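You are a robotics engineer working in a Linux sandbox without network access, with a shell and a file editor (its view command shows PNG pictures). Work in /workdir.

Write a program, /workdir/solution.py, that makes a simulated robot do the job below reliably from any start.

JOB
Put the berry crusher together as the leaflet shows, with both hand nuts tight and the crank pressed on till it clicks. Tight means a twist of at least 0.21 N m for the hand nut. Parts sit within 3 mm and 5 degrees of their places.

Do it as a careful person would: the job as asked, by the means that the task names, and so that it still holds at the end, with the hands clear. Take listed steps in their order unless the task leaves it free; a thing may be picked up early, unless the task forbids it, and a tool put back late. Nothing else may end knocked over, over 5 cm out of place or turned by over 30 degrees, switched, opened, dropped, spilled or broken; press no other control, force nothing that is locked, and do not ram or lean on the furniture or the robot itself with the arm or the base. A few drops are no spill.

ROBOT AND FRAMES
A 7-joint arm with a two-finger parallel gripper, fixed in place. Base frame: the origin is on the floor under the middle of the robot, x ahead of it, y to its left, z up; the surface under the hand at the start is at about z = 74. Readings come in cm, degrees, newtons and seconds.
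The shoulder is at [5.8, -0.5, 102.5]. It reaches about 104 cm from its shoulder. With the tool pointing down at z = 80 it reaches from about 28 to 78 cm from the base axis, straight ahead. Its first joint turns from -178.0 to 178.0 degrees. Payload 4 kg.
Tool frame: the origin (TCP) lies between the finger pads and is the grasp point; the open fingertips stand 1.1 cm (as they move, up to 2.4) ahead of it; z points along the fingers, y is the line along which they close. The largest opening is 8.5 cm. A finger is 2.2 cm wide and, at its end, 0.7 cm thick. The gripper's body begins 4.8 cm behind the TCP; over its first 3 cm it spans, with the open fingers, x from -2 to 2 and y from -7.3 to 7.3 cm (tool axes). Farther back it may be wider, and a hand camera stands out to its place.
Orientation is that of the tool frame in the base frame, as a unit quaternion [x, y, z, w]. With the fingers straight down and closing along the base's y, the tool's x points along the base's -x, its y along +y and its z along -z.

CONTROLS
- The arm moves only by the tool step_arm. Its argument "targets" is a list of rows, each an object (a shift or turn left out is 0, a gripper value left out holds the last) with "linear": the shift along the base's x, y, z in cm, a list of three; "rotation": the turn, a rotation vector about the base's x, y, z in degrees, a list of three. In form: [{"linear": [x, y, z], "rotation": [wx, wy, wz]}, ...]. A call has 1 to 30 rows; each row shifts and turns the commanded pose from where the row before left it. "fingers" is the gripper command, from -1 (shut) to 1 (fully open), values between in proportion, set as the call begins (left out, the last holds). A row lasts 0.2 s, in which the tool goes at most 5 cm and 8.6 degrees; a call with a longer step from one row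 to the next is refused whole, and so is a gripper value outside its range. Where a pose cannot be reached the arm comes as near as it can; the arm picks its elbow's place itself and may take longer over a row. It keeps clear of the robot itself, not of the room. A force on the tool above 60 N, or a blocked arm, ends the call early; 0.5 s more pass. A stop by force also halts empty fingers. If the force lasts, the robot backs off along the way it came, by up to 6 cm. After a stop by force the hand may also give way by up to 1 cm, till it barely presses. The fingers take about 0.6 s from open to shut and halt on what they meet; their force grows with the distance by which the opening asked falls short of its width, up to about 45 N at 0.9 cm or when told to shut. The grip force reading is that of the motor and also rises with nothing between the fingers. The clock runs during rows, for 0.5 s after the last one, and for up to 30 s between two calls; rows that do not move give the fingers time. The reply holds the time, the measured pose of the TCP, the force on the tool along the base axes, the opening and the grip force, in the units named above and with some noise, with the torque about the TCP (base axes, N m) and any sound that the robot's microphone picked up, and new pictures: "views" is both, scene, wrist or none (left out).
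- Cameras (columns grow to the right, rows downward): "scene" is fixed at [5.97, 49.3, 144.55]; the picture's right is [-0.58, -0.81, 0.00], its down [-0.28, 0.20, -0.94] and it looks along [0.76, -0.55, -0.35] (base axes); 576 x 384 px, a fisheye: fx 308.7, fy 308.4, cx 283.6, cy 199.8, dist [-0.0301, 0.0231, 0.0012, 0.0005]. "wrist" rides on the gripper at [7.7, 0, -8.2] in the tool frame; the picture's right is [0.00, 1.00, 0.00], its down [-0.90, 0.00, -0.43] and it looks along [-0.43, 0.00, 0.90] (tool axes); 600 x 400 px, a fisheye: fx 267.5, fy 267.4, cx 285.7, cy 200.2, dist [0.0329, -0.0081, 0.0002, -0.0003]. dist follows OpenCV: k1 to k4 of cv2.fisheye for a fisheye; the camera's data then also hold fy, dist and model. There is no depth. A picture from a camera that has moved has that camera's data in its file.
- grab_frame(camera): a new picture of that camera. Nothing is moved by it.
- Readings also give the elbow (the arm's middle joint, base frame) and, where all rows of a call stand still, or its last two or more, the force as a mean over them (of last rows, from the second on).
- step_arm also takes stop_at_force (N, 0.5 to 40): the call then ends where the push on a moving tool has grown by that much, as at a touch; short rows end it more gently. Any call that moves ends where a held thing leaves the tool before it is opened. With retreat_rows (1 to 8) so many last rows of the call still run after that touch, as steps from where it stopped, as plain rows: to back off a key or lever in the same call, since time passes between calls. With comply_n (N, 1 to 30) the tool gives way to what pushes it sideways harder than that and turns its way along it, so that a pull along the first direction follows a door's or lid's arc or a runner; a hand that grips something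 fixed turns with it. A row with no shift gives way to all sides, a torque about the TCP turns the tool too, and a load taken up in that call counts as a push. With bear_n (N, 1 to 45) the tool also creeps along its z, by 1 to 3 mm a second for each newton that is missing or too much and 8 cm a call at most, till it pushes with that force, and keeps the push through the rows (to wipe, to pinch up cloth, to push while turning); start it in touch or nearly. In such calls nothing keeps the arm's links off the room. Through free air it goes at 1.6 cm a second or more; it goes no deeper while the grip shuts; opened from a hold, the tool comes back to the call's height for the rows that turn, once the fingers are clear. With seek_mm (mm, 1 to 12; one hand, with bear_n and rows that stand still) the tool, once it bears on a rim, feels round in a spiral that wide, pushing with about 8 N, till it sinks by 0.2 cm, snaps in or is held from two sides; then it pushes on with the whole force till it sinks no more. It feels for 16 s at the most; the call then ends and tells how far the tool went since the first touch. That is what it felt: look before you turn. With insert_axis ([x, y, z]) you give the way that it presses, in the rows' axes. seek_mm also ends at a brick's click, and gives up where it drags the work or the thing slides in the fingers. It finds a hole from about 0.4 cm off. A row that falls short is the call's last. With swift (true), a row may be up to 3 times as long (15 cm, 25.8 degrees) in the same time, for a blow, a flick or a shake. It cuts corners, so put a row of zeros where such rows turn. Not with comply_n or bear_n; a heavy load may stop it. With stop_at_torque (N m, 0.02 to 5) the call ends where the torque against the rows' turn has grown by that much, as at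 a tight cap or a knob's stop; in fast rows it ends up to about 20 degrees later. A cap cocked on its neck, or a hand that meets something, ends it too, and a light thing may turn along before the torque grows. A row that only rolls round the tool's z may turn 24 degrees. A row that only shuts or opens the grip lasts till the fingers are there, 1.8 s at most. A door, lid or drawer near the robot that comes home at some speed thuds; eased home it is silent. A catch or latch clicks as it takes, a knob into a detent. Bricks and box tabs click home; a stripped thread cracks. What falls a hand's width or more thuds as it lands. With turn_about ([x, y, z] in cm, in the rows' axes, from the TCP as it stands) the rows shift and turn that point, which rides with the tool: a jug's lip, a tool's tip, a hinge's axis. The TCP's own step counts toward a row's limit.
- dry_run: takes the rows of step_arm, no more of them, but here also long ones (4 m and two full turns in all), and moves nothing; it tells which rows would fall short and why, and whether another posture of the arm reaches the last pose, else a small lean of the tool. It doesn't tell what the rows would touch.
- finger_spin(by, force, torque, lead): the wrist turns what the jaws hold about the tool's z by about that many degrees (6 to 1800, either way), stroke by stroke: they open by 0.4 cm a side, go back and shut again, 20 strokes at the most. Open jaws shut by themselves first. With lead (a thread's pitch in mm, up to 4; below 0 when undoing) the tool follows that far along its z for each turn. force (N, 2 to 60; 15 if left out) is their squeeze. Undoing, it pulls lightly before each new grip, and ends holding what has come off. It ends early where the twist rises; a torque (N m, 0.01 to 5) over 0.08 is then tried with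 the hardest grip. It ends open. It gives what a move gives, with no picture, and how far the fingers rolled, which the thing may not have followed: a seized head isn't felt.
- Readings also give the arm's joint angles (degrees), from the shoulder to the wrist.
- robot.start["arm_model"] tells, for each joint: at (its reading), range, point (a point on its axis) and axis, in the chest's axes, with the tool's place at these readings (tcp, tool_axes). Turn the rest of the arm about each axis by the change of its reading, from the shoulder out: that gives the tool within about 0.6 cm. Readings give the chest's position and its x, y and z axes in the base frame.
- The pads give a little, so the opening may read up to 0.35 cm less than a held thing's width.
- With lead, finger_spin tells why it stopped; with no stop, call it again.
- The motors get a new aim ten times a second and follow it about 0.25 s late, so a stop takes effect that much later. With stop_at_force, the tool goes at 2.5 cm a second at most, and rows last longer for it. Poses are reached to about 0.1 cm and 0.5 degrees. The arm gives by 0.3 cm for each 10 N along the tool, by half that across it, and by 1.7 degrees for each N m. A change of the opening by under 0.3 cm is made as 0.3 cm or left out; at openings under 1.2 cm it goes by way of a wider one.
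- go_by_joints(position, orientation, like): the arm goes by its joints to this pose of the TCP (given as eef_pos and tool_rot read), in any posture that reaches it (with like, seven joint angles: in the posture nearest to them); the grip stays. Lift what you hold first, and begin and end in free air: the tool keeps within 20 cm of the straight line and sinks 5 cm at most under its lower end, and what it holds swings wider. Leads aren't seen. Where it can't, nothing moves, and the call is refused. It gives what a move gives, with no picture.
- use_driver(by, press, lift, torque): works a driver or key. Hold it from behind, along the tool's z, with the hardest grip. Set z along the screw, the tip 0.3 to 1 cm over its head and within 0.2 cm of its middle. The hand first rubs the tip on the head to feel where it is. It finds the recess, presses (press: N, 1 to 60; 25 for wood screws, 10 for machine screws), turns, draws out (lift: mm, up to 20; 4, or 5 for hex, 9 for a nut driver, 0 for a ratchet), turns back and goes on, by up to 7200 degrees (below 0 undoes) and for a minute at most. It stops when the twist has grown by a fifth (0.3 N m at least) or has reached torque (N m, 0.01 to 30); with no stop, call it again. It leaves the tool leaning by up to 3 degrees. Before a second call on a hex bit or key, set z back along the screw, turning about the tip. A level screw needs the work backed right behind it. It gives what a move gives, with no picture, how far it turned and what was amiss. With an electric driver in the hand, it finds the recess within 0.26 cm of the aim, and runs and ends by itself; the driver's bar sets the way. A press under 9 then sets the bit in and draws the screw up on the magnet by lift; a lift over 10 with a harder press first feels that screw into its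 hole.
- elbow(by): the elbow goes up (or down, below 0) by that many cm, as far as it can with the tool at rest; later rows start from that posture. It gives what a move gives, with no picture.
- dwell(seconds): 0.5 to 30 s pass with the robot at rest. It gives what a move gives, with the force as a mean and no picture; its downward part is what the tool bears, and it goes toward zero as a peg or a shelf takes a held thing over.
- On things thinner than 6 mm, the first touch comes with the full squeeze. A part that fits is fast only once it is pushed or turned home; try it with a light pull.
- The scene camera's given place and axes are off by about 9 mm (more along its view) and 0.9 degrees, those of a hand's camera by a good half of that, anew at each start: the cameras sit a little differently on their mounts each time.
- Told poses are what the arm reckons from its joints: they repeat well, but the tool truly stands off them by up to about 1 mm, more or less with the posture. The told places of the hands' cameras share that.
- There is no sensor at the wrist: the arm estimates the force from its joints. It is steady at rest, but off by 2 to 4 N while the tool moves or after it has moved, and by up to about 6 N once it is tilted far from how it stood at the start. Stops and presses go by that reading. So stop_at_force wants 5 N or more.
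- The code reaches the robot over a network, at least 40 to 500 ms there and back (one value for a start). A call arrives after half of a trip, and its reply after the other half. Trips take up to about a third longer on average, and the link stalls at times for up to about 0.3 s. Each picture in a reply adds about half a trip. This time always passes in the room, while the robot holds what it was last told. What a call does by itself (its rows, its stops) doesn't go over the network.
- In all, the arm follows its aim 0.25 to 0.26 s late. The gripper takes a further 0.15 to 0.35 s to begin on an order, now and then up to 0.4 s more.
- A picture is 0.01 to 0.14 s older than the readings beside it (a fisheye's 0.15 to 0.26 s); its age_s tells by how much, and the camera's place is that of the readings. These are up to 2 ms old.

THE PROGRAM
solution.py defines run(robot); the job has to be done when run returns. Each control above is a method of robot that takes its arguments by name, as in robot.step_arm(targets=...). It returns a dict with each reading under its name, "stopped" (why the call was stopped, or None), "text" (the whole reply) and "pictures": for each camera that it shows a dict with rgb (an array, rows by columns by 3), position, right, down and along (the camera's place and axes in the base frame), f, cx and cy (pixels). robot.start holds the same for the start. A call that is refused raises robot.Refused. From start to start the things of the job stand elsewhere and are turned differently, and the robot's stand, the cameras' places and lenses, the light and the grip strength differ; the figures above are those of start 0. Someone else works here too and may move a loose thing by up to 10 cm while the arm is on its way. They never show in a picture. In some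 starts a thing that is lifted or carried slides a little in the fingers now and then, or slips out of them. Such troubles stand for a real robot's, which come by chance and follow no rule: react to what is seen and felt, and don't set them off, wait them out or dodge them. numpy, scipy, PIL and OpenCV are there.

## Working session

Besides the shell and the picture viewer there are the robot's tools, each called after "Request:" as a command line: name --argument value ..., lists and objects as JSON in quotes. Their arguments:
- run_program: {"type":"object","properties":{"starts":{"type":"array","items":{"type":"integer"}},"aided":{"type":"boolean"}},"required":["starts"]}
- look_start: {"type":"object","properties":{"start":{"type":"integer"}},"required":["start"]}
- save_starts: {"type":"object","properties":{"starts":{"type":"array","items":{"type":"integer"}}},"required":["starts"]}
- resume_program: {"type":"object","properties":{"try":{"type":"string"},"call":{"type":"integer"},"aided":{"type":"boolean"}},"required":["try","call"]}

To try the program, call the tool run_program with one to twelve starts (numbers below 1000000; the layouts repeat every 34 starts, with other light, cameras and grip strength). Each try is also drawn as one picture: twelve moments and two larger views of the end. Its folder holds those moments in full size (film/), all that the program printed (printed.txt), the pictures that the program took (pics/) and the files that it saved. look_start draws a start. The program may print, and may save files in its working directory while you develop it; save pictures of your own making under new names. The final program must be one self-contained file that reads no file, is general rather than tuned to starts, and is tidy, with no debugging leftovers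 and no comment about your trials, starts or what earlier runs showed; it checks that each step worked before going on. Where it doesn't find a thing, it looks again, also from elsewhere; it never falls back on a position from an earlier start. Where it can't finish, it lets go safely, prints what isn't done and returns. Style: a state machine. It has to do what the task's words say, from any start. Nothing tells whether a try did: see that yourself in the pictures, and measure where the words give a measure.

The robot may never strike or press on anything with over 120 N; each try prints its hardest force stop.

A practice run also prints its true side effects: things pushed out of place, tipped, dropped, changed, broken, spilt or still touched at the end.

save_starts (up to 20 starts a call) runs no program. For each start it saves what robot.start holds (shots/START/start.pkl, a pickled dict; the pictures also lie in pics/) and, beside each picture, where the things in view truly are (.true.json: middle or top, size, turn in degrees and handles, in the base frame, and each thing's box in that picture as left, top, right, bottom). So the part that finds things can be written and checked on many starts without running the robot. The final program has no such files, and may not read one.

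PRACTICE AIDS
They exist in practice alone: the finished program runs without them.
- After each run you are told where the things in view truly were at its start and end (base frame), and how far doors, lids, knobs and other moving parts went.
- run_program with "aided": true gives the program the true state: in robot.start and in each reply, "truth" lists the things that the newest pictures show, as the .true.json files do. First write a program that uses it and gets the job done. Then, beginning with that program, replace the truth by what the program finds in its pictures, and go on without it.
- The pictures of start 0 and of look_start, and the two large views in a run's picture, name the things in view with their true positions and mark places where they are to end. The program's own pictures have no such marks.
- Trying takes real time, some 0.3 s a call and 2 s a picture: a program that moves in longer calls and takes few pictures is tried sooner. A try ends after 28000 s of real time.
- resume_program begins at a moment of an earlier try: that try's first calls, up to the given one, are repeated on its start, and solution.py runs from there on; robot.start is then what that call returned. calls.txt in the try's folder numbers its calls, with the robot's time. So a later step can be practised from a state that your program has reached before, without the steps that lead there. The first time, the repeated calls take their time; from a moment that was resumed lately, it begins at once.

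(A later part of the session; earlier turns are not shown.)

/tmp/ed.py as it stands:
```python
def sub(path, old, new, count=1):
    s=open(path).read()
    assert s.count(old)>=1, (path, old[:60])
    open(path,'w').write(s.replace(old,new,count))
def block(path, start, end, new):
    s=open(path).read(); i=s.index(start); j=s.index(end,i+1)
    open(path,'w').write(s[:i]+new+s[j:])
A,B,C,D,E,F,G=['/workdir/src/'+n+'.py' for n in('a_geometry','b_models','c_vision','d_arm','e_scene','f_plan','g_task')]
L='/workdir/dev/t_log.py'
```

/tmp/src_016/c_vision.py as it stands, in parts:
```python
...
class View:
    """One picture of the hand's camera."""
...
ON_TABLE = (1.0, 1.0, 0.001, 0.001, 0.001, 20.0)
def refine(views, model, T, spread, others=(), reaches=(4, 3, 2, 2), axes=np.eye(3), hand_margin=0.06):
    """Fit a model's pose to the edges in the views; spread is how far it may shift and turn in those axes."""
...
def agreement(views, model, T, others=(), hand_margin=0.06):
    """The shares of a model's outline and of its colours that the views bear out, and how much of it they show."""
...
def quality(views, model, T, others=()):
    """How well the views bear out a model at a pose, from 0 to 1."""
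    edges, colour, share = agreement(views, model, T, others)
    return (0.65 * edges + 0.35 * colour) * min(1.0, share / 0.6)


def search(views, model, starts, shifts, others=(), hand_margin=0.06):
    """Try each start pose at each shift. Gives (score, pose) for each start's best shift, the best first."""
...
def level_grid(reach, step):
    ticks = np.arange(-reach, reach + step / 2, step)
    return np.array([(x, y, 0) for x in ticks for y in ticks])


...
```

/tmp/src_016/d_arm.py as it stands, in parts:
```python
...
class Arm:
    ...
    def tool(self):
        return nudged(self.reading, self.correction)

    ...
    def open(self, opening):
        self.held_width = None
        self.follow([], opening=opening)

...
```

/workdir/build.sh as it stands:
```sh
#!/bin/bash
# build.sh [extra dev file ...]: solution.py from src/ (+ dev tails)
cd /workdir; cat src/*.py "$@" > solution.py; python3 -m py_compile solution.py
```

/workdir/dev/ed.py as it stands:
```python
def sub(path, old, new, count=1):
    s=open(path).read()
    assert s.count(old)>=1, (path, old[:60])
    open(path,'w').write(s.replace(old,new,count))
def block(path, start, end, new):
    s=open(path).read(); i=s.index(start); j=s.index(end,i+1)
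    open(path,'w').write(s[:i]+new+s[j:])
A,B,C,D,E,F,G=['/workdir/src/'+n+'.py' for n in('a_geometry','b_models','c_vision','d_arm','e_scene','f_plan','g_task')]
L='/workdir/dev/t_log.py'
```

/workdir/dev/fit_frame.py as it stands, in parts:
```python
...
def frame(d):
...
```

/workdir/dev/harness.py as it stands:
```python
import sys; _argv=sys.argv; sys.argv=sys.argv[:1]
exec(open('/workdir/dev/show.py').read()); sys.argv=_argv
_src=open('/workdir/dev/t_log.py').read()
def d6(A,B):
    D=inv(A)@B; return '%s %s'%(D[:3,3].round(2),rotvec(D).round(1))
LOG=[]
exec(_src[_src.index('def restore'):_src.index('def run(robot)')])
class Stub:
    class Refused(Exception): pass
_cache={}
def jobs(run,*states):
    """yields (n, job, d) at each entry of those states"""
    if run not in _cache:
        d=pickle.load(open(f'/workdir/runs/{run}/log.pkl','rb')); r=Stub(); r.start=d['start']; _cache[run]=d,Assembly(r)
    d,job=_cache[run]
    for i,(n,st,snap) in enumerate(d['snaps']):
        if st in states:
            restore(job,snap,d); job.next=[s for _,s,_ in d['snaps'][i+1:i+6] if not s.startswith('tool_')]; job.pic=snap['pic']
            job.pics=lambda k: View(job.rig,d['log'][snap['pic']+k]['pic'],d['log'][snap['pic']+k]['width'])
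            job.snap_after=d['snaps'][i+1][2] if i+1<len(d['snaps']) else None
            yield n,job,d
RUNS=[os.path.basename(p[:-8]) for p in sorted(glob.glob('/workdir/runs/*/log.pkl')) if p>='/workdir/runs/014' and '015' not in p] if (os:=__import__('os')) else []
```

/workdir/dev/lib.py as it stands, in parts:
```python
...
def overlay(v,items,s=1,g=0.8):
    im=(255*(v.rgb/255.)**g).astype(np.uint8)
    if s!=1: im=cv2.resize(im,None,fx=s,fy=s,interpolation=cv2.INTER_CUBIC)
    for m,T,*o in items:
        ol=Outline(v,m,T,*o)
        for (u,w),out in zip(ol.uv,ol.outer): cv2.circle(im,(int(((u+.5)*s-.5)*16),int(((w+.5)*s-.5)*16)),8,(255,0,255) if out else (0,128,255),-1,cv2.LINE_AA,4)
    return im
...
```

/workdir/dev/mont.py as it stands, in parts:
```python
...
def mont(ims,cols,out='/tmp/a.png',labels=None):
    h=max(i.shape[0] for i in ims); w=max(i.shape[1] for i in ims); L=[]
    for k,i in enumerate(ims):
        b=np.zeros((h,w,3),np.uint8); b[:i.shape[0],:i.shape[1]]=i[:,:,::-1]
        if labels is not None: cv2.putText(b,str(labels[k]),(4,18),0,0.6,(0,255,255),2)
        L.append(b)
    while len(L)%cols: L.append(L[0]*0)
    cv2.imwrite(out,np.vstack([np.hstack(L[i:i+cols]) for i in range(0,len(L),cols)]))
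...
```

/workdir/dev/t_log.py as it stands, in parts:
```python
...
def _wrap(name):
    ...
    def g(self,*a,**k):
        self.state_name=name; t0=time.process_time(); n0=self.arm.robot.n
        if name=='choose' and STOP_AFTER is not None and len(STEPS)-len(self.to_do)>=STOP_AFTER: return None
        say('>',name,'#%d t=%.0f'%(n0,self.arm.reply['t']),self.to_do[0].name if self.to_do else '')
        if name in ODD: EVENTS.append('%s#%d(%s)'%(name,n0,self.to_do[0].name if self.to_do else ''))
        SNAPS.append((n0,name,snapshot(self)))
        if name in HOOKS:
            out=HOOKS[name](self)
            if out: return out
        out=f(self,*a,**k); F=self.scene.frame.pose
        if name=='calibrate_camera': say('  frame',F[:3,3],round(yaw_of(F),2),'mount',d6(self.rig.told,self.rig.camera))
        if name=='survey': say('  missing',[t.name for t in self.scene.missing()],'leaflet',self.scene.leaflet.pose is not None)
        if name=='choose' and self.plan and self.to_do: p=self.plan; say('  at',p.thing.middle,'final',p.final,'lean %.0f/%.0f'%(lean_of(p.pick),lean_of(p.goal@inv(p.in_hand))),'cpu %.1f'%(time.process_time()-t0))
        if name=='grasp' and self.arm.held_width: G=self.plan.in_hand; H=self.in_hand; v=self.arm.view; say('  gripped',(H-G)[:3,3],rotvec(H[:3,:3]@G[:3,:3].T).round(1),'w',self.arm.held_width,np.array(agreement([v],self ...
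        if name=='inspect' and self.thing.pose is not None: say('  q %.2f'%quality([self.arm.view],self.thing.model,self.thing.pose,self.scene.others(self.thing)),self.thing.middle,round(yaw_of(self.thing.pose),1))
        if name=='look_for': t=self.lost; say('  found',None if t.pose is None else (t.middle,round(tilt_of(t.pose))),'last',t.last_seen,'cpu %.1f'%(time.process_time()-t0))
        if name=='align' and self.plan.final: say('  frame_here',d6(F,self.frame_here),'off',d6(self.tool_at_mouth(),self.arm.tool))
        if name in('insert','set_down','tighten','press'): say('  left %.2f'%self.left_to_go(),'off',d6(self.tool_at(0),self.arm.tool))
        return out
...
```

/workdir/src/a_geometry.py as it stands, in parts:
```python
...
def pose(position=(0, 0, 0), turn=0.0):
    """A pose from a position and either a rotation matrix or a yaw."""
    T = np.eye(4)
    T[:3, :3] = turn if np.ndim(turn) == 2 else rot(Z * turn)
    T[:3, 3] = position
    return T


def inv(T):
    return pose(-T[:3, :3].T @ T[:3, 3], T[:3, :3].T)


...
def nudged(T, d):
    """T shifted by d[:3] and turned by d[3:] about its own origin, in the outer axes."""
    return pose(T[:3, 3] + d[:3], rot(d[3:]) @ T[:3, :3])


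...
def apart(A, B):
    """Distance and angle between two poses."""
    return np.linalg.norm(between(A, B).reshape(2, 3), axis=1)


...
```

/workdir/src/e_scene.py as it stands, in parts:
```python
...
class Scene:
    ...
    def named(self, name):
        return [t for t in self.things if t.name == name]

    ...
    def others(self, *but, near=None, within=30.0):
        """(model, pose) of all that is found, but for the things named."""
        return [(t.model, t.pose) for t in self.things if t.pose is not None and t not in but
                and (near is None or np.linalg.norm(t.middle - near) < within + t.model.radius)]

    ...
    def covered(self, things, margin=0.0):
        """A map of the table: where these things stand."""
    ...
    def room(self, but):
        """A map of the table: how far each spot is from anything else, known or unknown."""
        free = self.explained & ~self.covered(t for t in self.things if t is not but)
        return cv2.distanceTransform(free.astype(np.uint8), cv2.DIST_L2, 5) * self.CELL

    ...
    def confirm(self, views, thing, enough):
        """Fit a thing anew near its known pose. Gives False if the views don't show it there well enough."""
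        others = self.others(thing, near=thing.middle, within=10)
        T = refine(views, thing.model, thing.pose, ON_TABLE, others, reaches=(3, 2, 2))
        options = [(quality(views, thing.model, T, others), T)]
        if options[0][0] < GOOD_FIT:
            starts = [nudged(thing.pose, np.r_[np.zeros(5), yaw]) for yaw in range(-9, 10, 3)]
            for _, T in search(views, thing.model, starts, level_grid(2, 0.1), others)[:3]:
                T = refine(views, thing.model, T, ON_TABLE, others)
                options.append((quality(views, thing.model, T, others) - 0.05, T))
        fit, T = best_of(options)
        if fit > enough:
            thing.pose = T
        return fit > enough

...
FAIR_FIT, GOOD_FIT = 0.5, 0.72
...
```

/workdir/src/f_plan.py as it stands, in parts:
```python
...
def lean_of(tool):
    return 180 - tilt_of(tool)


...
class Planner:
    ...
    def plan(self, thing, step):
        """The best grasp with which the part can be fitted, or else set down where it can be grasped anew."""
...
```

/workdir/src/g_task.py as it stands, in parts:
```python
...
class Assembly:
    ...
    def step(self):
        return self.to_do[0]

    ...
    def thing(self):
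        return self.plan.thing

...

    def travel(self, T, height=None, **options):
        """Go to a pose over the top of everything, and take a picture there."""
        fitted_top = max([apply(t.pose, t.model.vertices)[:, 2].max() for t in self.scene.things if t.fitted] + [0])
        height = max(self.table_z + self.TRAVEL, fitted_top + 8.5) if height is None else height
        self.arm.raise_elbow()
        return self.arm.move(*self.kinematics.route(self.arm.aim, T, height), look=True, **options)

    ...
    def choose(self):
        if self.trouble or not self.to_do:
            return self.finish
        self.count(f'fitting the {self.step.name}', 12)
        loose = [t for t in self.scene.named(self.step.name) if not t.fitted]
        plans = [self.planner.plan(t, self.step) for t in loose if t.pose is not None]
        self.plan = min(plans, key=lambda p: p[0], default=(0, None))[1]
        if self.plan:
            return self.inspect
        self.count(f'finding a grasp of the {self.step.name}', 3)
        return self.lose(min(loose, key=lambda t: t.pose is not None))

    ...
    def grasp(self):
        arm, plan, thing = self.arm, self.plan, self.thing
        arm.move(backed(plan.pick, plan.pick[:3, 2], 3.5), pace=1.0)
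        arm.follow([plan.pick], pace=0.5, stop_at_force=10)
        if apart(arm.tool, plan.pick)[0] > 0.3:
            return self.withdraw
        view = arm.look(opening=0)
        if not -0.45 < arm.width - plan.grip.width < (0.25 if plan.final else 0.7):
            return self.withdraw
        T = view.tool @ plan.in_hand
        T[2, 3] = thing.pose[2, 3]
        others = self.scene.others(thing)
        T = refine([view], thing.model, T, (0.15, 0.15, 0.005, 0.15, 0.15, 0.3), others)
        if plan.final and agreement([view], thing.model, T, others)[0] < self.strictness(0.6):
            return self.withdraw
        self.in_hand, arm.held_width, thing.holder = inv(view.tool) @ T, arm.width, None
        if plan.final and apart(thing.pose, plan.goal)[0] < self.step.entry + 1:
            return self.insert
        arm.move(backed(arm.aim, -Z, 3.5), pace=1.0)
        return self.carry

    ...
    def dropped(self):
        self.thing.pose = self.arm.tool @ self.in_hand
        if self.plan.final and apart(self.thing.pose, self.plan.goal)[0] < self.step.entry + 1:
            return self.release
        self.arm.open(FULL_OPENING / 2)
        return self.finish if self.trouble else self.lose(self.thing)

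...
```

View /tmp/a.png

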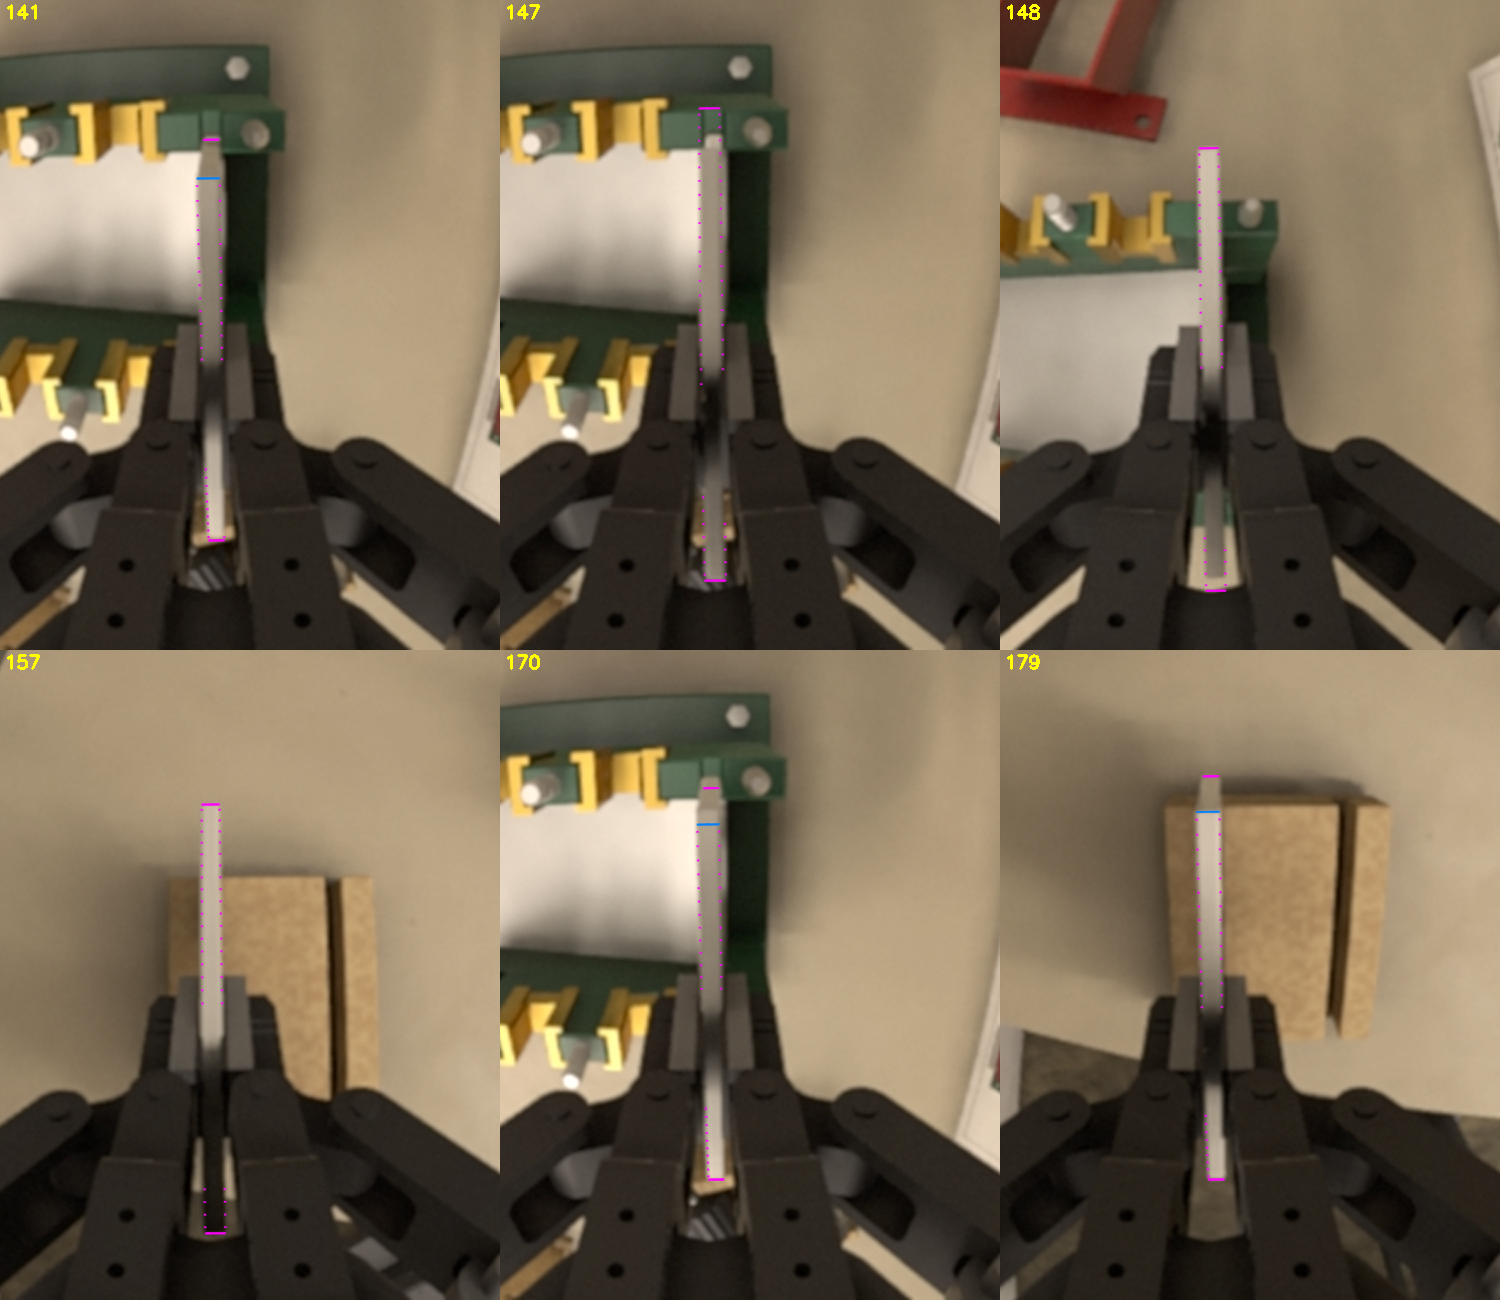

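```bash
cd /workdir && cat > /tmp/t5.py <<'P'
exec(open('/workdir/dev/harness.py').read())
ims=[];lab=[]
for run in RUNS:
  for n,job,d in jobs(run,'inspect'):
    th=job.thing
    if th.name!='board': continue
    T0=None; s=''; seq=[]
    for k in range(1,6):
        try: e=d['log'][job.pic+k]
        except IndexError: break
        if e['state'] not in('inspect','grasp','carry'): break
        seq.append(e)
        if e['state']=='carry': break
    old=[e for e in seq if e['state']=='grasp']
    if not old: continue
    ref=old[0]['poses'][job.scene.things.index(th)]
    for e in seq:
        v=View(job.rig,e['pic'],e['width'])
        if e['state']=='inspect':
            job.scene.confirm([v],th,0.3); T=th.pose; oth=job.scene.others(th)
            s+=' | insp %s %.2f'%(np.round((inv(ref)@T)[:2,3],2),agreement([v],th.model,T,oth)[0])
        elif e['state']=='grasp':
            T=v.tool@job.plan.in_hand; T[2,3]=th.pose[2,3]; Tb=T
            T=refine([v],th.model,T,(0.15,0.15,0.005,0.15,0.15,0.3),oth); H=inv(v.tool)@T
            s+=' | grasp %s %.2f'%(np.round((inv(ref)@T)[:2,3],2),agreement([v],th.model,T,oth)[0])
            if run=='016_start23': ims.append(overlay(v,[(th.model,T)],2)[150:800,400:800]); lab.append(str(e['n']))
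        else:
            T=v.tool@H; s+=' | hover %.2f'%agreement([v],th.model,T)[0]
            T2=refine([v],th.model,T,(0.3,0.3,0.005,0.15,0.15,0.3)); s+=' %s %.2f'%(np.round((inv(T)@T2)[:2,3],2),agreement([v],th.model,T2)[0])
            if run=='016_start23': ims.append(overlay(v,[(th.model,T)],2)[150:800,400:800]); lab.append(str(e['n']))
    print(run,n,'lean %.0f'%lean_of(job.plan.pick),s)
mont(ims,4,labels=lab)
P
python3 /tmp/t5.py
```

```text
014_start9 56 lean 0  | insp [-0.02 -0.03] 0.86 | insp [ 0.   -0.02] 0.97 | grasp [-0.06 -0.09] 0.81 | hover 0.94 [0.03 0.03] 1.00
014_start9 67 lean 0  | insp [ 0.02 -0.04] 0.90 | insp [-0. -0.] 0.99 | grasp [0.   0.02] 0.96 | hover 0.99 [0.01 0.01] 0.99
016_start1 120 lean 0  | insp [-0.08 -0.03] 0.99 | insp [ 0.   -0.01] 0.96 | grasp [-0.05  0.03] 1.00
016_start1 131 lean 0  | insp [ 0.02 -0.04] 0.97 | insp [-0.  0.] 1.00 | grasp [-0.02  0.03] 0.96
016_start13 80 lean 12  | insp [ 0.02 -0.09] 1.00 | insp [0. 0.] 1.00 | grasp [-0.   -0.02] 1.00
016_start13 106 lean 12  | insp [ 0.05 -0.06] 1.00 | insp [0. 0.] 0.85 | grasp [-0.11  0.02] 1.00
016_start13 118 lean 14  | insp [0.08 1.09] 0.86 | insp [0.   1.08] 0.79 | grasp [0.52 0.09] 0.51
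016_start23 72 lean 6  | insp [-0.04 -0.07] 0.84 | insp [-0. -0.] 0.95 | grasp [-0.03  0.02] 0.95
016_start23 105 lean 6  | insp [ 0.06 -0.03] 0.82 | insp [ 0. -0.] 1.00 | grasp [0.1  0.02] 1.00
016_start23 133 lean 6  | insp [ 0.05 -0.01] 0.81 | insp [ 0. -0.] 1.00 | grasp [-0.03  0.03] 0.98
016_start23 161 lean 6  | insp [ 0.   -0.08] 0.78 | insp [-0.  0.] 0.82 | grasp [ 0.   -0.39] 0.99
016_start5 74 lean 0  | insp [-0.01 -0.01] 0.89 | insp [-0.  0.] 0.99 | grasp [0.03 0.05] 0.88
016_start5 88 lean 0  | insp [0.07 0.05] 0.92 | insp [0. 0.] 0.99 | grasp [-0.02  0.06] 0.95
```

View /tmp/a.png

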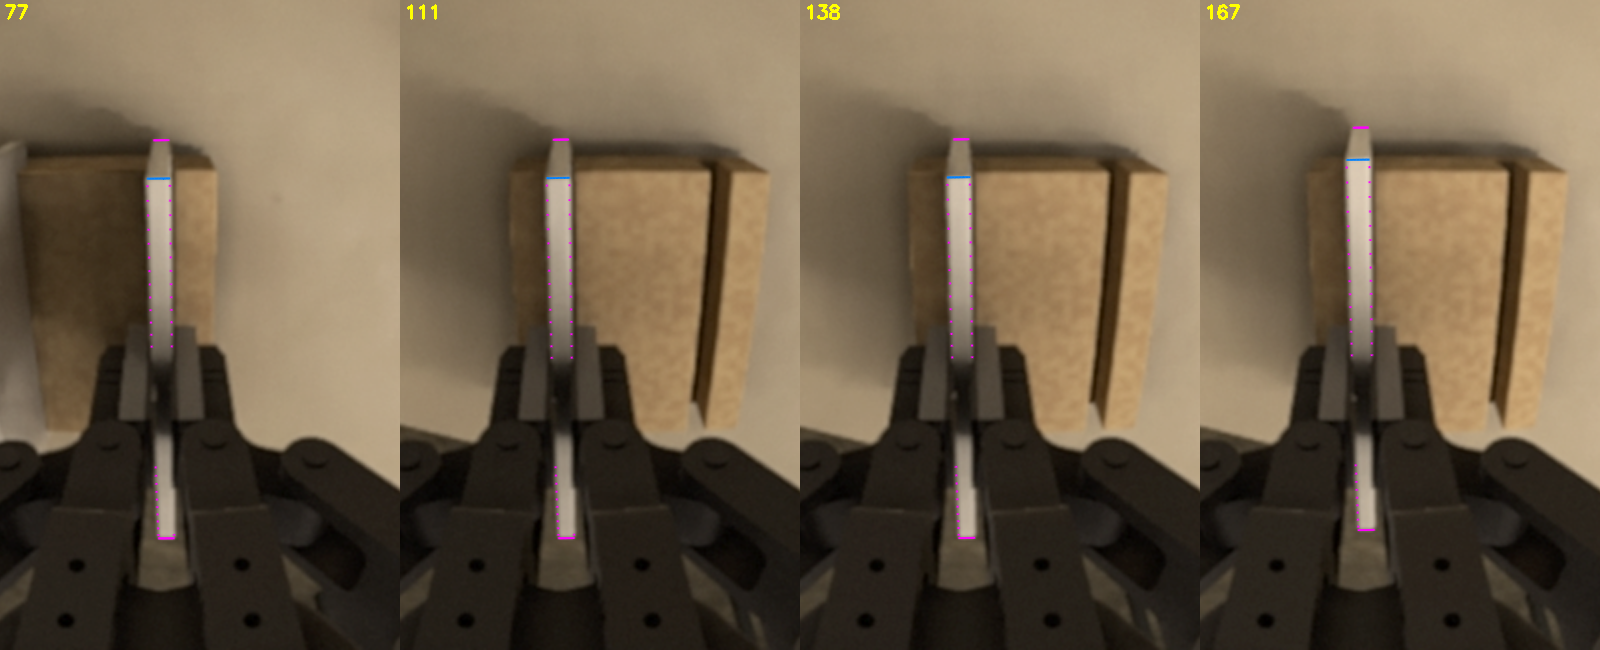

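```bash
cd /workdir && dev/lg 016_start23 72 133 | cut -c1-220; grep -n "calibrate\|frame \[" runs/016_start23/log.txt | head
```

```text
 seen [ 0.01 0.01 -0.14] [-0.1 -0.4 0. ] proud -0.14 merit 0.71
> choose #72 t=203 board
 at [56. 48.58 77.62] final True lean 6/6 cpu 0.2
 q 0.98 [55.92 48.53 77.62] 105.3
 #77 {fingers: -1.0} 1 z 80.80 F [-1.06, -1.13, 0.6] Tz -0.12 w 0.48 g 35.4 |
 gripped [-0.02 0. 0.02] [-0. -0. 0.1] w 0.48
 hold slid True [ 0. -0. -0.16] [-0. -0.4 0.1] [0.92 0.59 0.57]
 frame_here [0.01 0. 0.01] [0. 0. 0.] off [-0.05 0. -0. ] [-0.4 -0.1 0. ]
 #82 {saf: 16} 21 z 85.58 F [-2.1, -0.6, 7.1] Tz 0.06 w 0.48 g 35.6 |
 left 0.18 off [-0.03 -0.03 -0.18] [-0.4 -0.4 0.1]
 seen [-0. -0. 0.7] [ 0.5 -0.2 -0.2] proud 0.70 merit 0.91
 #88 {fingers: -1.0} 1 z 86.21 F [-0.58, -1.83, 0.82] Tz 0.03 w 0.48 g 35.9 |
 gripped [-0.04 -0. -0.08] [-0. -0. 0.1] w 0.48
 #89 {saf: 16} 4 z 86.21 F [-4.3, -2.5, 12.1] Tz 0.04 w 0.48 g 35.6 |
 #90 {saf: 16} 1 z 86.21 F [-4.51, -2.41, 12.12] Tz 0.04 w 0.48 g 35.6 |
 #91 {bear_n: 12, seek_mm: 5, insert_axis: [0.0004254195054711079, 0.0019408208235762558, -0.9999980261144394]} 3 z 86.15 F [-0.75, -1.48, 8.7] Tz 0.11 w 0.48 g 36.2 | the tool went since the first touch: [-0.08, 0.13, -
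 #92 {saf: 16} 6 z 86.15 F [-0.7, -1.3, 16.0] Tz 0.15 w 0.48 g 35.8 |
 left 0.64 off [ 0.16 -0.07 -0.62] [ 0.1 -0.5 0.4]
> unjam #92 t=259 board
 hold slid False [0. 0. 0.] [0. 0. 0.] [0.86 0.57 0.58]
 frame_here [-0.01 0.02 -0.04] [-0. -0. -0.] off [-0.04 0.03 -0.1 ] [ 0.2 0.3 -0.2]
 #95 {saf: 16} 21 z 86.18 F [-2.6, 0.7, 12.8] Tz -0.03 w 0.48 g 36.1 |
 #96 {saf: 16} 1 z 86.18 F [-2.42, 0.85, 12.78] Tz -0.02 w 0.48 g 36.2 |
 #97 {bear_n: 12, seek_mm: 5, insert_axis: [0.0004254195054711079, 0.0019408208235762558, -0.9999980261144394]} 3 z 86.13 F [-0.9, -1.49, 8.73] Tz -0.74 w 0.53 g 36.5 | the tool went since the first touch: [-0.05, -0.02,
 #98 {saf: 16} 6 z 86.10 F [-3.1, -2.9, 19.5] Tz -0.72 w 0.53 g 36.3 |
 left 0.67 off [ 0.09 0.01 -0.66] [-0.7 1.5 -1.6]
> unjam #98 t=288 board
> set_aside #99 t=292 board
 hold slid True [-0.51 -0. -1.02] [-0. 26.3 0.1] [0.8 0.85 0.59]
> set_down #102 t=299 board
 #103 {saf: 7} 11 z 85.97 F [-0.7, 0.0, 1.8] Tz 0.09 w 0.48 g 35.9 | stopped in row 6: forceg
 left 1.18 off [-0.96 0.05 -0.9 ] [ 0.1 -0.3 0.2]
> choose #105 t=304 board
 at [54.86 52.85 77.62] final True lean 6/6 cpu 0.2
 q 1.00 [54.8 52.83 77.62] 105.4
 #111 {fingers: -1.0} 1 z 80.81 F [-0.78, -0.37, 1.56] Tz 0.04 w 0.48 g 35.7 |
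 gripped [-0.01 -0. 0.01] [-0. 0. 0.] w 0.48
 hold slid False [0. 0. 0.] [0. 0. 0.] [0.88 0.49 0.58]
 frame_here [ 0. -0. -0.] [-0. -0. -0.] off [-0.06 -0.03 -0.03] [-0.1 -0. 0. ]
 #116 {saf: 16} 21 z 91.16 F [-0.6, -1.4, 2.4] Tz 0.0 w 0.48 g 36.1 | stopped in row 8: forceg
 #117 {saf: 16} 30 z 91.16 F [-0.1, 0.5, 2.2] Tz -0.08 w 0.48 g 35.7 | stopped in row 13: force
 #118 {bear_n: 12, seek_mm: 5, insert_axis: [0.0004254195054711079, 0.0019408208235762558, -0.9999980261144394]} 3 z 91.15 F [-0.59, -1.01, 8.01] Tz -0.12 w 0.48 g 36.3 | the tool went since the first touch: [-0.45, -0.3
 #119 {saf: 16} 30 z 91.15 F [-2.0, -0.3, 3.4] Tz -0.16 w 0.48 g 36.0 | stopped in row 10: force
 left 5.57 off [ 0.28 -0.43 -5.57] [-0.6 -0. -2.3]
> unjam #119 t=354 board
 hold slid False [0. 0. 0.] [0. 0. 0.] [0.78 0.52 0.58]
 frame_here [ 0. -0.03 0. ] [-0. -0. -0.] off [-0.03 -0.02 -0.02] [ 0.1 -0.1 0.1]
 #122 {saf: 16} 21 z 91.15 F [-0.1, -1.7, 0.6] Tz -0.08 w 0.48 g 35.7 | stopped in row 8: forceg
 #123 {saf: 16} 30 z 91.15 F [-1.1, -0.9, 1.3] Tz -0.08 w 0.48 g 35.6 | stopped in row 12: force
 #124 {bear_n: 12, seek_mm: 5, insert_axis: [0.0004254195054711079, 0.0019408208235762558, -0.9999980261144394]} 3 z 91.13 F [-0.36, 0.34, 8.0] Tz -0.36 w 0.53 g 36.4 | the tool went since the first touch: [-0.52, 0.34, 
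 #125 {saf: 16} 30 z 91.12 F [0.4, -0.6, 2.2] Tz -0.1 w 0.48 g 35.4 | stopped in row 11: force
 left 5.54 off [ 0.9 -0.4 -5.48] [-1.7 -0.1 -0.7]
> unjam #125 t=382 board
> set_aside #126 t=384 board
 hold slid False [0. 0. 0.] [0. 0. 0.] [1. 0.43 0.58]
> set_down #130 t=395 board
 #131 {saf: 7} 8 z 80.78 F [-1.3, -1.7, 3.8] Tz 0.06 w 0.48 g 36.0 |
 left -0.03 off [ 0.06 -0.08 0.04] [ 0. -0.1 0.2]
> choose #133 t=400 board
 at [54.8 52.83 77.62] final True lean 6/6 cpu 0.2
2:> calibrate_camera #2 t=10 bearing
3:  frame [69.11  6.98 73.97] 0.03 mount [ 0.25 -0.41 -1.22] [-0.3  0.3  0.8]
```

```bash
cd /workdir && python3 - <<'P'
exec(open('/workdir/dev/ed.py').read())
sub(E,'''        if options[0][0] < GOOD_FIT:
            starts = [nudged(thing.pose, np.r_[np.zeros(5), yaw]) for yaw in range(-9, 10, 3)]
            for _, T in search(views, thing.model, starts, level_grid(2, 0.1), others)[:3]:
                T = refine(views, thing.model, T, ON_TABLE, others)
                options.append((quality(views, thing.model, T, others) - 0.05, T))
''','''        starts = [nudged(thing.pose, np.r_[np.zeros(5), yaw]) for yaw in range(-9, 10, 3)]
        for _, T in search(views, thing.model, starts, level_grid(2, 0.1), others)[:3]:
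            T = refine(views, thing.model, T, ON_TABLE, others)
            options.append((quality(views, thing.model, T, others) - 0.07, T))
''')
sub(G,'''        plans = [self.planner.plan(t, self.step) for t in loose if t.pose is not None]''','''        loose = [t for t in loose if self.is_entered(t)] or loose
        plans = [self.planner.plan(t, self.step) for t in loose if t.pose is not None]''')
sub(G,'''    def travel(self, T''','''    def is_entered(self, thing):
        """Whether a part stands in the mouth of the present step's place, or deeper."""
        place = self.scene.frame.pose @ self.step.place
        return thing.pose is not None and apart(thing.pose, place)[0] < self.step.entry + 1

    def travel(self, T''')
sub(G,"if plan.final and apart(thing.pose, plan.goal)[0] < self.step.entry + 1:","if plan.final and self.is_entered(thing):")
sub(G,"if self.plan.final and apart(self.thing.pose, self.plan.goal)[0] < self.step.entry + 1:","if self.plan.final and self.is_entered(self.thing):")
P
cat > /tmp/t3.py <<'P'
exec(open('/workdir/dev/harness.py').read())
for run in RUNS:
    print(run); out=[]
    for n,job,d in jobs(run,'inspect'):
        th=job.thing; T0=th.pose; s=''
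        for k in (1,2):
            try: e=d['log'][job.pic+k]
            except IndexError: break
            if e['state']!='inspect': break
            v=job.pics(k); oth=job.scene.others(th); P=refine([v],th.model,th.pose,ON_TABLE,oth,reaches=(3,2,2)); t0=time.time(); ok=job.scene.confirm([v],th,0.3); dt=time.time()-t0; q=quality([v],th.model,th.pose,oth) if ok else 0
            if apart(P,th.pose)[0]>0.02: print('  ',th.name,n,k,'plain %.2f wide %.2f'%(quality([v],th.model,P,oth),q),d6(P,th.pose),'%.2fs'%dt)
P
python3 /tmp/t3.py
```

```text
014_start2
014_start9
016_start1
016_start13
   board 106 1 plain 0.60 wide 0.99 [-0.38 -0.   -0.  ] [-0.  0.  1.] 0.16s
   board 118 1 plain 0.18 wide 0.91 [-0.74  0.27 -0.  ] [-0. -0. -1.] 0.18s
016_start23
   board 161 2 plain 0.87 wide 0.94 [-0.   -0.41  0.  ] [-0. -0.  0.] 0.19s
016_start5
```

```bash
cd /workdir && cat > /tmp/t6.py <<'P'
exec(open('/workdir/dev/harness.py').read())
ims=[]
for run in ('016_start1','016_start5'):
    ex=None
    for n,job,d in jobs(run,'choose'):
        sc=job.scene
        if ex is None: ex=sc.top&((sc.bare>0.4)|sc.covered(sc.things,4))
        sc.explained=ex
        if not job.to_do: continue
        t0=time.time(); loose=[t for t in sc.named(job.step.name) if not t.fitted and t.pose is not None]
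        plans=[job.planner.plan(t,job.step) for t in loose]; c,p=min(plans,key=lambda p:p[0],default=(0,None))
        if p is None or not p.final:
            print(run,n,job.step.name,None if p is None else (p.thing.middle,p.goal[:3,3],round(lean_of(p.pick))),'%.1fs'%(time.time()-t0))
            if p is not None:
                r=sc.room(p.thing); im=np.dstack([np.clip(r*25,0,255),ex*80,sc.covered([p.thing])*255]).astype(np.uint8)
                k=np.unravel_index(np.linalg.norm(sc.cells-p.goal[:3,3],axis=2).argmin(),r.shape); cv2.circle(im,k[::-1],2,(255,255,255),-1)
                ims.append(cv2.resize(im[::-1,::-1],None,fx=2,fy=2))
mont(ims,2)
P
python3 /tmp/t6.py
```

```text
016_start1 175 keeper (array([ 79.313, -26.273,  74.957]), array([ 60.582, -39.587,  74.023]), 19) 0.1s
016_start1 177 keeper None 0.0s
016_start1 179 keeper None 0.4s
016_start1 183 keeper (array([ 79.352, -26.301,  74.96 ]), array([ 60.582, -39.587,  74.023]), 19) 0.1s
```

View /tmp/a.png

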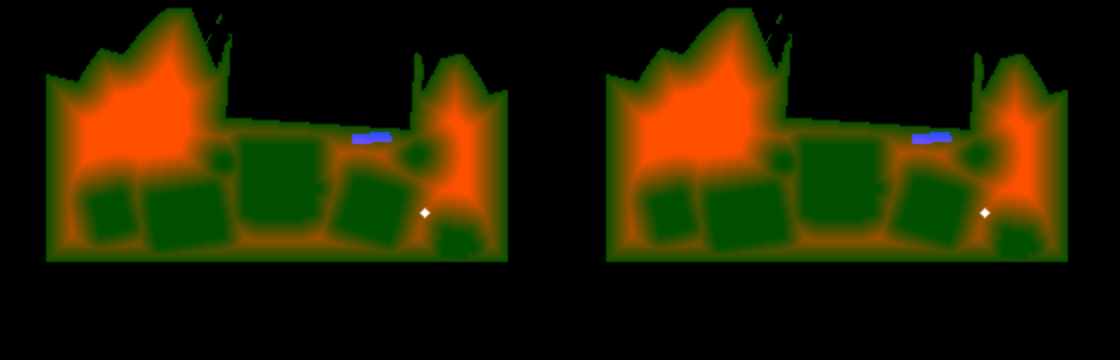

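```bash
cd /workdir && ./build.sh dev/t_log.py
```

```text
(no output)
```

Request:
run_program --starts '[35,47]'

```text
start 35: the program ran to its end; ended at 502 s after 161 calls; force stops 0; side effects: none; picture: runs/017_start35/film.png
truly, at the start (base frame, cm): brass bearing middle [74.6, -19.7, 75.7], turned -137.0 degrees; brass bearing middle [52.4, 6.3, 75.7], turned -36.0 degrees; brass bearing middle [56.5, -3.9, 75.7], turned 98.0 degrees; brass bearing middle [51.5, -11.6, 75.7], turned 10.0 degrees; splash board middle [59.7, 40.9, 77.6], turned 15.0 degrees; splash board middle [60.8, 36.6, 77.6], turned 15.0 degrees; long drive roller middle [64.7, -28.5, 77.2], turned -17.0 degrees; black idle roller middle [57.8, -25.3, 77.2], turned -17.0 degrees; keeper bar middle [79.2, -26.2, 74.9], turned -177.0 degrees; keeper bar middle [76.9, 24.7, 74.9], turned -17.0 degrees; red hopper middle [59.5, 20.0, 77.6], turned 9.0 degrees; hand nut middle [74.9, -37.4, 75.3], turned 83.0 degrees; hand nut middle [73.0, 10.9, 75.3], turned 155.0 degrees; red crank middle [52.4, -48.7, 79.6], turned -97.0 degrees; roller cradle middle [61.5, -26.5, 75.8], turned -107.0 degrees
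truly, at the end (base frame, cm): brass bearing middle [70.1, -16.0, 75.6], turned -104.0 degrees; brass bearing middle [71.4, 2.3, 83.5], turned -90.0 degrees; brass bearing middle [66.7, 2.3, 83.5], turned 90.0 degrees; brass bearing middle [71.4, -8.3, 83.5], turned 90.0 degrees; splash board middle [59.7, 40.9, 77.6], turned 15.0 degrees; splash board middle [60.8, 36.6, 77.6], turned 15.0 degrees; long drive roller middle [64.7, -28.5, 77.2], turned -17.0 degrees; black idle roller middle [57.8, -25.3, 77.2], turned -17.0 degrees; keeper bar middle [79.2, -26.2, 74.9], turned -177.0 degrees; keeper bar middle [76.9, 24.7, 74.9], turned -17.0 degrees; red hopper middle [59.5, 20.0, 77.6], turned 9.0 degrees; hand nut middle [74.9, -37.4, 75.3], turned 83.0 degrees; hand nut middle [73.0, 10.9, 75.3], turned 155.0 degrees; red crank middle [52.4, -48.7, 79.6], turned -97.0 degrees; leaflet middle [93.7, -13.4, 87.3], turned -94.0 degrees; roller cradle middle [61.5, -26.5, 75.8], turned -107.0 degrees
Stopped: moving freely did not work in 4 tries. Not fitted: bearing, board, board, idle roller, drive roller, keeper, keeper, nut, nut, hopper, crank
left 11 cpu 38 withdraw#19(bearing) look_for#21(bearing) dropped#53(bearing) look_for#54(bearing) look_for#67(bearing) look_for#69(bearing) unjam#84(bearing) unjam#90(bearing) set_aside#91(bearing) unjam#108(bearing) slid#109(bearing 0.13 0) unjam#114(bearing) set_aside#115(bearing) unjam#132(bearing) unjam#138(bearing) set_aside#139(bearing) slid#140(bearing 0.74 37) back_off#142(bearing) back_off#145(bearing) back_off#148(bearing) back_off#152(bearing) back_off#156(bearing) set_aside#156(bearing) back_off#159(bearing)

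start 47: the program ran to its end; ended at 932 s after 239 calls; force stops 0; side effects: none; picture: runs/017_start47/film.png
truly, at the start (base frame, cm): brass bearing middle [70.6, -25.6, 75.7], turned -48.0 degrees; brass bearing middle [81.4, -25.3, 75.7], turned -55.0 degrees; brass bearing middle [48.0, -57.1, 75.7], turned -115.0 degrees; brass bearing middle [53.5, -50.0, 75.7], turned 160.0 degrees; splash board middle [83.2, -1.6, 77.6], turned -57.0 degrees; splash board middle [79.5, -4.0, 77.6], turned -57.0 degrees; long drive roller middle [27.3, -51.1, 77.2], turned -60.0 degrees; black idle roller middle [24.4, -44.0, 77.2], turned -60.0 degrees; keeper bar middle [33.8, -32.3, 74.9], turned 28.0 degrees; keeper bar middle [67.9, -20.4, 74.9], turned 113.0 degrees; red hopper middle [59.2, -9.6, 77.6], turned -53.0 degrees; hand nut middle [46.1, -62.9, 75.3], turned 102.0 degrees; hand nut middle [70.8, 13.0, 75.3], turned -23.0 degrees; red crank middle [10.8, -60.6, 79.6], turned -111.0 degrees; roller cradle middle [26.3, -47.3, 75.8], turned -150.0 degrees; leaflet middle [78.8, -50.3, 87.3], turned -127.0 degrees
truly, at the end (base frame, cm): brass bearing middle [44.8, -35.4, 83.5], turned -135.0 degrees; brass bearing middle [48.2, -38.6, 83.5], turned -135.0 degrees; long drive roller middle [47.9, -32.2, 83.5], turned -45.0 degrees; black idle roller middle [51.9, -34.9, 83.5], turned 135.0 degrees; keeper bar middle [46.5, -37.1, 85.2], turned 45.0 degrees; red hopper middle [50.3, -33.3, 88.8], turned -135.0 degrees; hand nut middle [46.5, -36.9, 87.5], turned 96.0 degrees; red crank middle [40.3, -39.8, 80.8], turned -36.0 degrees; roller cradle middle [26.3, -47.2, 75.8], turned -150.0 degrees
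The berry crusher is put together.
left 0 cpu 35 slid#93(board 0.12 0) slid#119(drive roller 0.14 0) withdraw#150(nut) look_for#152(nut) slid#219(hopper 0.13 0)
```

```bash
cd /workdir; dev/lg 017_start35 12 110 | cut -c1-200
```

```text
> choose #14 t=49 bearing
 at [56.59 -4.01 75.77] final True lean 0/0 cpu 0.5
 q 0.88 [56.57 -4.12 75.77] 97.9
 #19 {fingers: -1.0} 1 z 77.76 F [-0.51, 0.34, 1.78] Tz 0.06 w 0.0 g 26.1 |
> withdraw #19 t=68 bearing
> look_for #21 t=72 bearing
 found (array([53.78, 1.38, 75.77]), 0) last [56.57 -4.12 75.77] cpu 0.5
> choose #23 t=80 bearing
 at [52.52 6.21 75.78] final True lean 0/0 cpu 0.6
 q 0.83 [52.49 6.16 75.78] 144.2
 #29 {fingers: -1.0} 1 z 77.72 F [-0.07, 0.9, 1.57] Tz 0.02 w 2.0 g 31.5 |
 gripped [-0.02 -0.01 -0.02] [ 0. 0. -0.] w 2.0 [0.87 0.7 0.8 ]
 hold slid False [0. 0. 0.] [-0. 0. -0.] [0.84 0.79 0.8 ] was 0.84
 frame_here [-0.04 -0.04 -0.01] [0. 0. 0.] off [0. 0.03 0.03] [0.1 0. 0.2]
 #33 {saf: 16} 14 z 85.53 F [-0.8, -0.6, 5.2] Tz 0.04 w 2.0 g 32.0 |
 left 0.03 off [ 0.01 0.03 -0.03] [0.1 0.2 0.2]
 seated 0.88 [-0.03 0.04 -0.01] [ 0.4 -0.1 -0.2] proud 0.80 at 0.6
> choose #35 t=106 bearing
 at [ 51.6 -11.63 75.75] final True lean 0/0 cpu 0.4
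 q 0.89 [ 51.53 -11.65 75.75] 9.9
 #40 {fingers: -1.0} 1 z 77.72 F [-1.04, -0.05, 1.18] Tz 0.01 w 2.0 g 32.5 |
 gripped [-0.05 -0.01 0.03] [ 0. 0. -0.] w 2.0 [0.85 0.93 0.8 ]
 hold slid False [-0. 0. -0.] [-0. -0. 0.] [0.85 0.81 0.8 ] was 0.85
 frame_here [-0.03 -0.06 0. ] [-0. -0. -0.1] off [ 0. -0.02 -0.02] [-0.1 0.1 0. ]
 #44 {saf: 16} 14 z 85.53 F [-2.0, 1.1, 4.8] Tz 0.01 w 2.0 g 31.9 |
 left -0.06 off [-0.03 -0.01 0.06] [-0.3 0.1 0. ]
 seated 0.82 [-0.02 -0.02 -0. ] [ 0.1 -0.1 -0.4] proud 0.74 at 0.6
> choose #46 t=132 bearing
 at [ 74.68 -19.8 75.76] final True lean 6/6 cpu 0.2
 q 0.86 [ 74.65 -19.8 75.76] 42.9
 #51 {fingers: -1.0} 1 z 77.72 F [-0.42, 0.41, 0.53] Tz -0.02 w 2.0 g 31.6 |
 gripped [-0.03 -0.01 0.02] [0. 0. 0.1] w 2.0 [0.91 0.89 0.78]
 #53 {views: wrist} 21 z 90.82 F [-0.7, -0.2, -0.7] Tz -0.04 w 0.0 g 22.7 | stopped in row 4: the held thing left the too
> dropped #53 t=146 bearing
> look_for #54 t=147 bearing
 found (array([ 70.39, -17.96, 75.63]), 90) last [ 74.58 -19.81 88.87] cpu 1.6
> choose #56 t=154 bearing
 at [53.78 1.38 75.77] final True lean 12/12 cpu 1.6
 q 0.74 [53.75 1.31 75.77] 100.5
 #61 {fingers: -1.0} 1 z 77.66 F [-1.74, 0.14, 1.19] Tz -0.17 w 2.0 g 32.2 |
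 gripped [-0.04 -0.01 -0.05] [ 0. -0. 0.] w 2.0 [0.85 0.88 0.78]
 hold slid False [ 0. -0. 0.] [-0. -0. -0.] [0.9 0.75 0.78] was 0.90
 frame_here [-0.02 -0.04 -0.01] [0. 0. 0.] off [ 0.04 -0.02 -0.01] [ 0.1 -0.1 0.2]
 #65 {saf: 16} 14 z 85.46 F [-1.2, -0.4, 4.6] Tz -0.08 w 2.0 g 31.7 |
 left -0.02 off [0.03 0.04 0.03] [-0. 0.2 0.2]
 seated 0.78 [-0.05 0.01 0. ] [ 0.1 0.1 -0.3] proud 0.73 at 0.6
> choose #67 t=181 bearing
> look_for #67 t=181 bearing
 found (array([ 70.43, -17.97, 75.63]), 90) last [ 70.39 -17.96 75.63] cpu 1.9
> choose #69 t=191 bearing
> look_for #69 t=191 bearing
 found (array([ 70.01, -18.02, 75.76]), 0) last [ 70.43 -17.97 75.63] cpu 1.7
> choose #71 t=203 bearing
 at [ 70.01 -18.02 75.76] final True lean 0/0 cpu 0.1
 q 0.75 [ 70.21 -17.97 75.76] 80.2
 #77 {fingers: -1.0} 1 z 77.69 F [-0.49, -0.5, 1.24] Tz 0.01 w 1.96 g 32.2 |
 gripped [ 0.23 0.01 -0.02] [-0. -0. 0.] w 1.96 [0.63 0.95 0.81]
 hold slid False [-0. -0. -0.] [-0. 0. 0.] [0.58 0.91 0.81] was 0.58
 frame_here [-0.01 -0.08 -0.01] [-0. -0. -0.1] off [ 0.04 -0.06 0.02] [-0.1 -0.1 -0.1]
 #81 {saf: 16} 14 z 88.58 F [-1.4, 0.4, 1.7] Tz -0.09 w 1.96 g 31.8 | stopped in row 8: forceg
 #82 {saf: 16} 29 z 88.58 F [-1.2, 0.5, 1.3] Tz 0.03 w 1.96 g 31.8 | stopped in row 11: force
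 #83 {bear_n: 12, seek_mm: 5, insert_axis: [0.0009237750518628674, 0.001642684522983747, -0.9999982241120295]} 3 z 88.57 F [-1.71, 0.57, 7.21] Tz -0.04 w 1.96 g 31.7 | the tool went since the first to
 #84 {saf: 16} 23 z 88.45 F [-0.1, -0.9, 0.3] Tz -0.01 w 1.96 g 32.1 | stopped in row 10: force
 left 2.94 off [-0.39 0.12 -2.94] [0.2 1. 1.1]
> unjam #84 t=250 bearing
 hold slid False [-0. 0. -0.] [0. 0. 0.] [0.51 0.9 0.81] was 0.51
 frame_here [-0.04 -0.08 -0.01] [-0. -0. -0.1] off [0.01 0.03 0.06] [ 0. -0. 0.2]
 #87 {saf: 16} 14 z 88.49 F [-1.9, 2.0, 0.7] Tz -0.1 w 1.96 g 31.5 | stopped in row 8: forceg
 #88 {saf: 16} 28 z 88.57 F [-3.3, 1.0, 1.2] Tz 0.01 w 1.96 g 32.2 | stopped in row 11: force
 #89 {bear_n: 12, seek_mm: 5, insert_axis: [0.0009237750518628674, 0.001642684522983747, -0.9999982241120295]} 3 z 88.40 F [-1.64, 0.77, 7.0] Tz -0.15 w 1.96 g 31.4 | the tool went since the first tou
 #90 {saf: 16} 22 z 87.99 F [-0.5, 0.2, -0.1] Tz -0.04 w 1.96 g 31.6 | stopped in row 13: force
 left 2.46 off [ 0.16 0.01 -2.46] [ 0. 1.4 -2.1]
> unjam #90 t=279 bearing
> set_aside #91 t=282 bearing
 hold slid False [ 0. -0. -0.] [-0. -0. -0.] [0.36 0.71 0.81] was 0.36
> set_down #93 t=287 bearing
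 #94 {saf: 7} 8 z 77.77 F [-2.1, 1.8, 6.9] Tz -0.06 w 1.96 g 31.6 |
 left 0.07 off [ 0.04 0.03 -0.07] [-0.1 0.2 -0.2]
> choose #96 t=293 bearing
 at [ 71.56 -16.59 75.76] final True lean 0/0 cpu 0.1
 q 0.79 [ 70.71 -16.38 75.76] 76.1
 #101 {fingers: -1.0} 1 z 77.71 F [-0.61, 1.86, 2.4] Tz -0.01 w 1.96 g 31.9 |
 gripped [ 0.21 -0.01 -0.03] [ 0. -0. 0.] w 1.96 [0.59 0.94 0.8 ]
 hold slid False [0. 0. 0.] [ 0. -0. 0.] [0.62 0.91 0.8 ] was 0.62
 frame_here [-0.02 -0.08 -0.03] [-0. -0. -0.1] off [0. 0.03 0.02] [-0.1 -0.2 -0.1]
 #105 {saf: 16} 14 z 88.60 F [0.3, 0.9, 0.9] Tz -0.06 w 1.96 g 31.9 | stopped in row 8: forceg
 #106 {saf: 16} 29 z 88.60 F [-0.9, 0.1, 1.1] Tz -0.05 w 1.96 g 31.8 | stopped in row 11: force
 #107 {bear_n: 12, seek_mm: 5, insert_axis: [0.0009237750518628674, 0.001642684522983747, -0.9999982241120295]} 3 z 88.59 F [-1.83, 0.24, 7.29] Tz -0.1 w 1.96 g 32.1 | the tool went since the first to
 #108 {saf: 16} 23 z 88.51 F [-0.1, 0.9, 1.4] Tz -0.05 w 1.96 g 32.0 | stopped in row 9: forceg
 left 3.00 off [-0.5 0.1 -3. ] [0.5 0.5 0.2]
> unjam #108 t=334 bearing
 hold slid True [-0. -0. 0.13] [ 0. 0. -0.] [0.57 0.9 0.81] was 0.45
 frame_here [-0.02 -0.08 -0.02] [-0. -0. -0.1] off [-0. -0.03 -0.03] [-0. 0.1 -0.2]
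```

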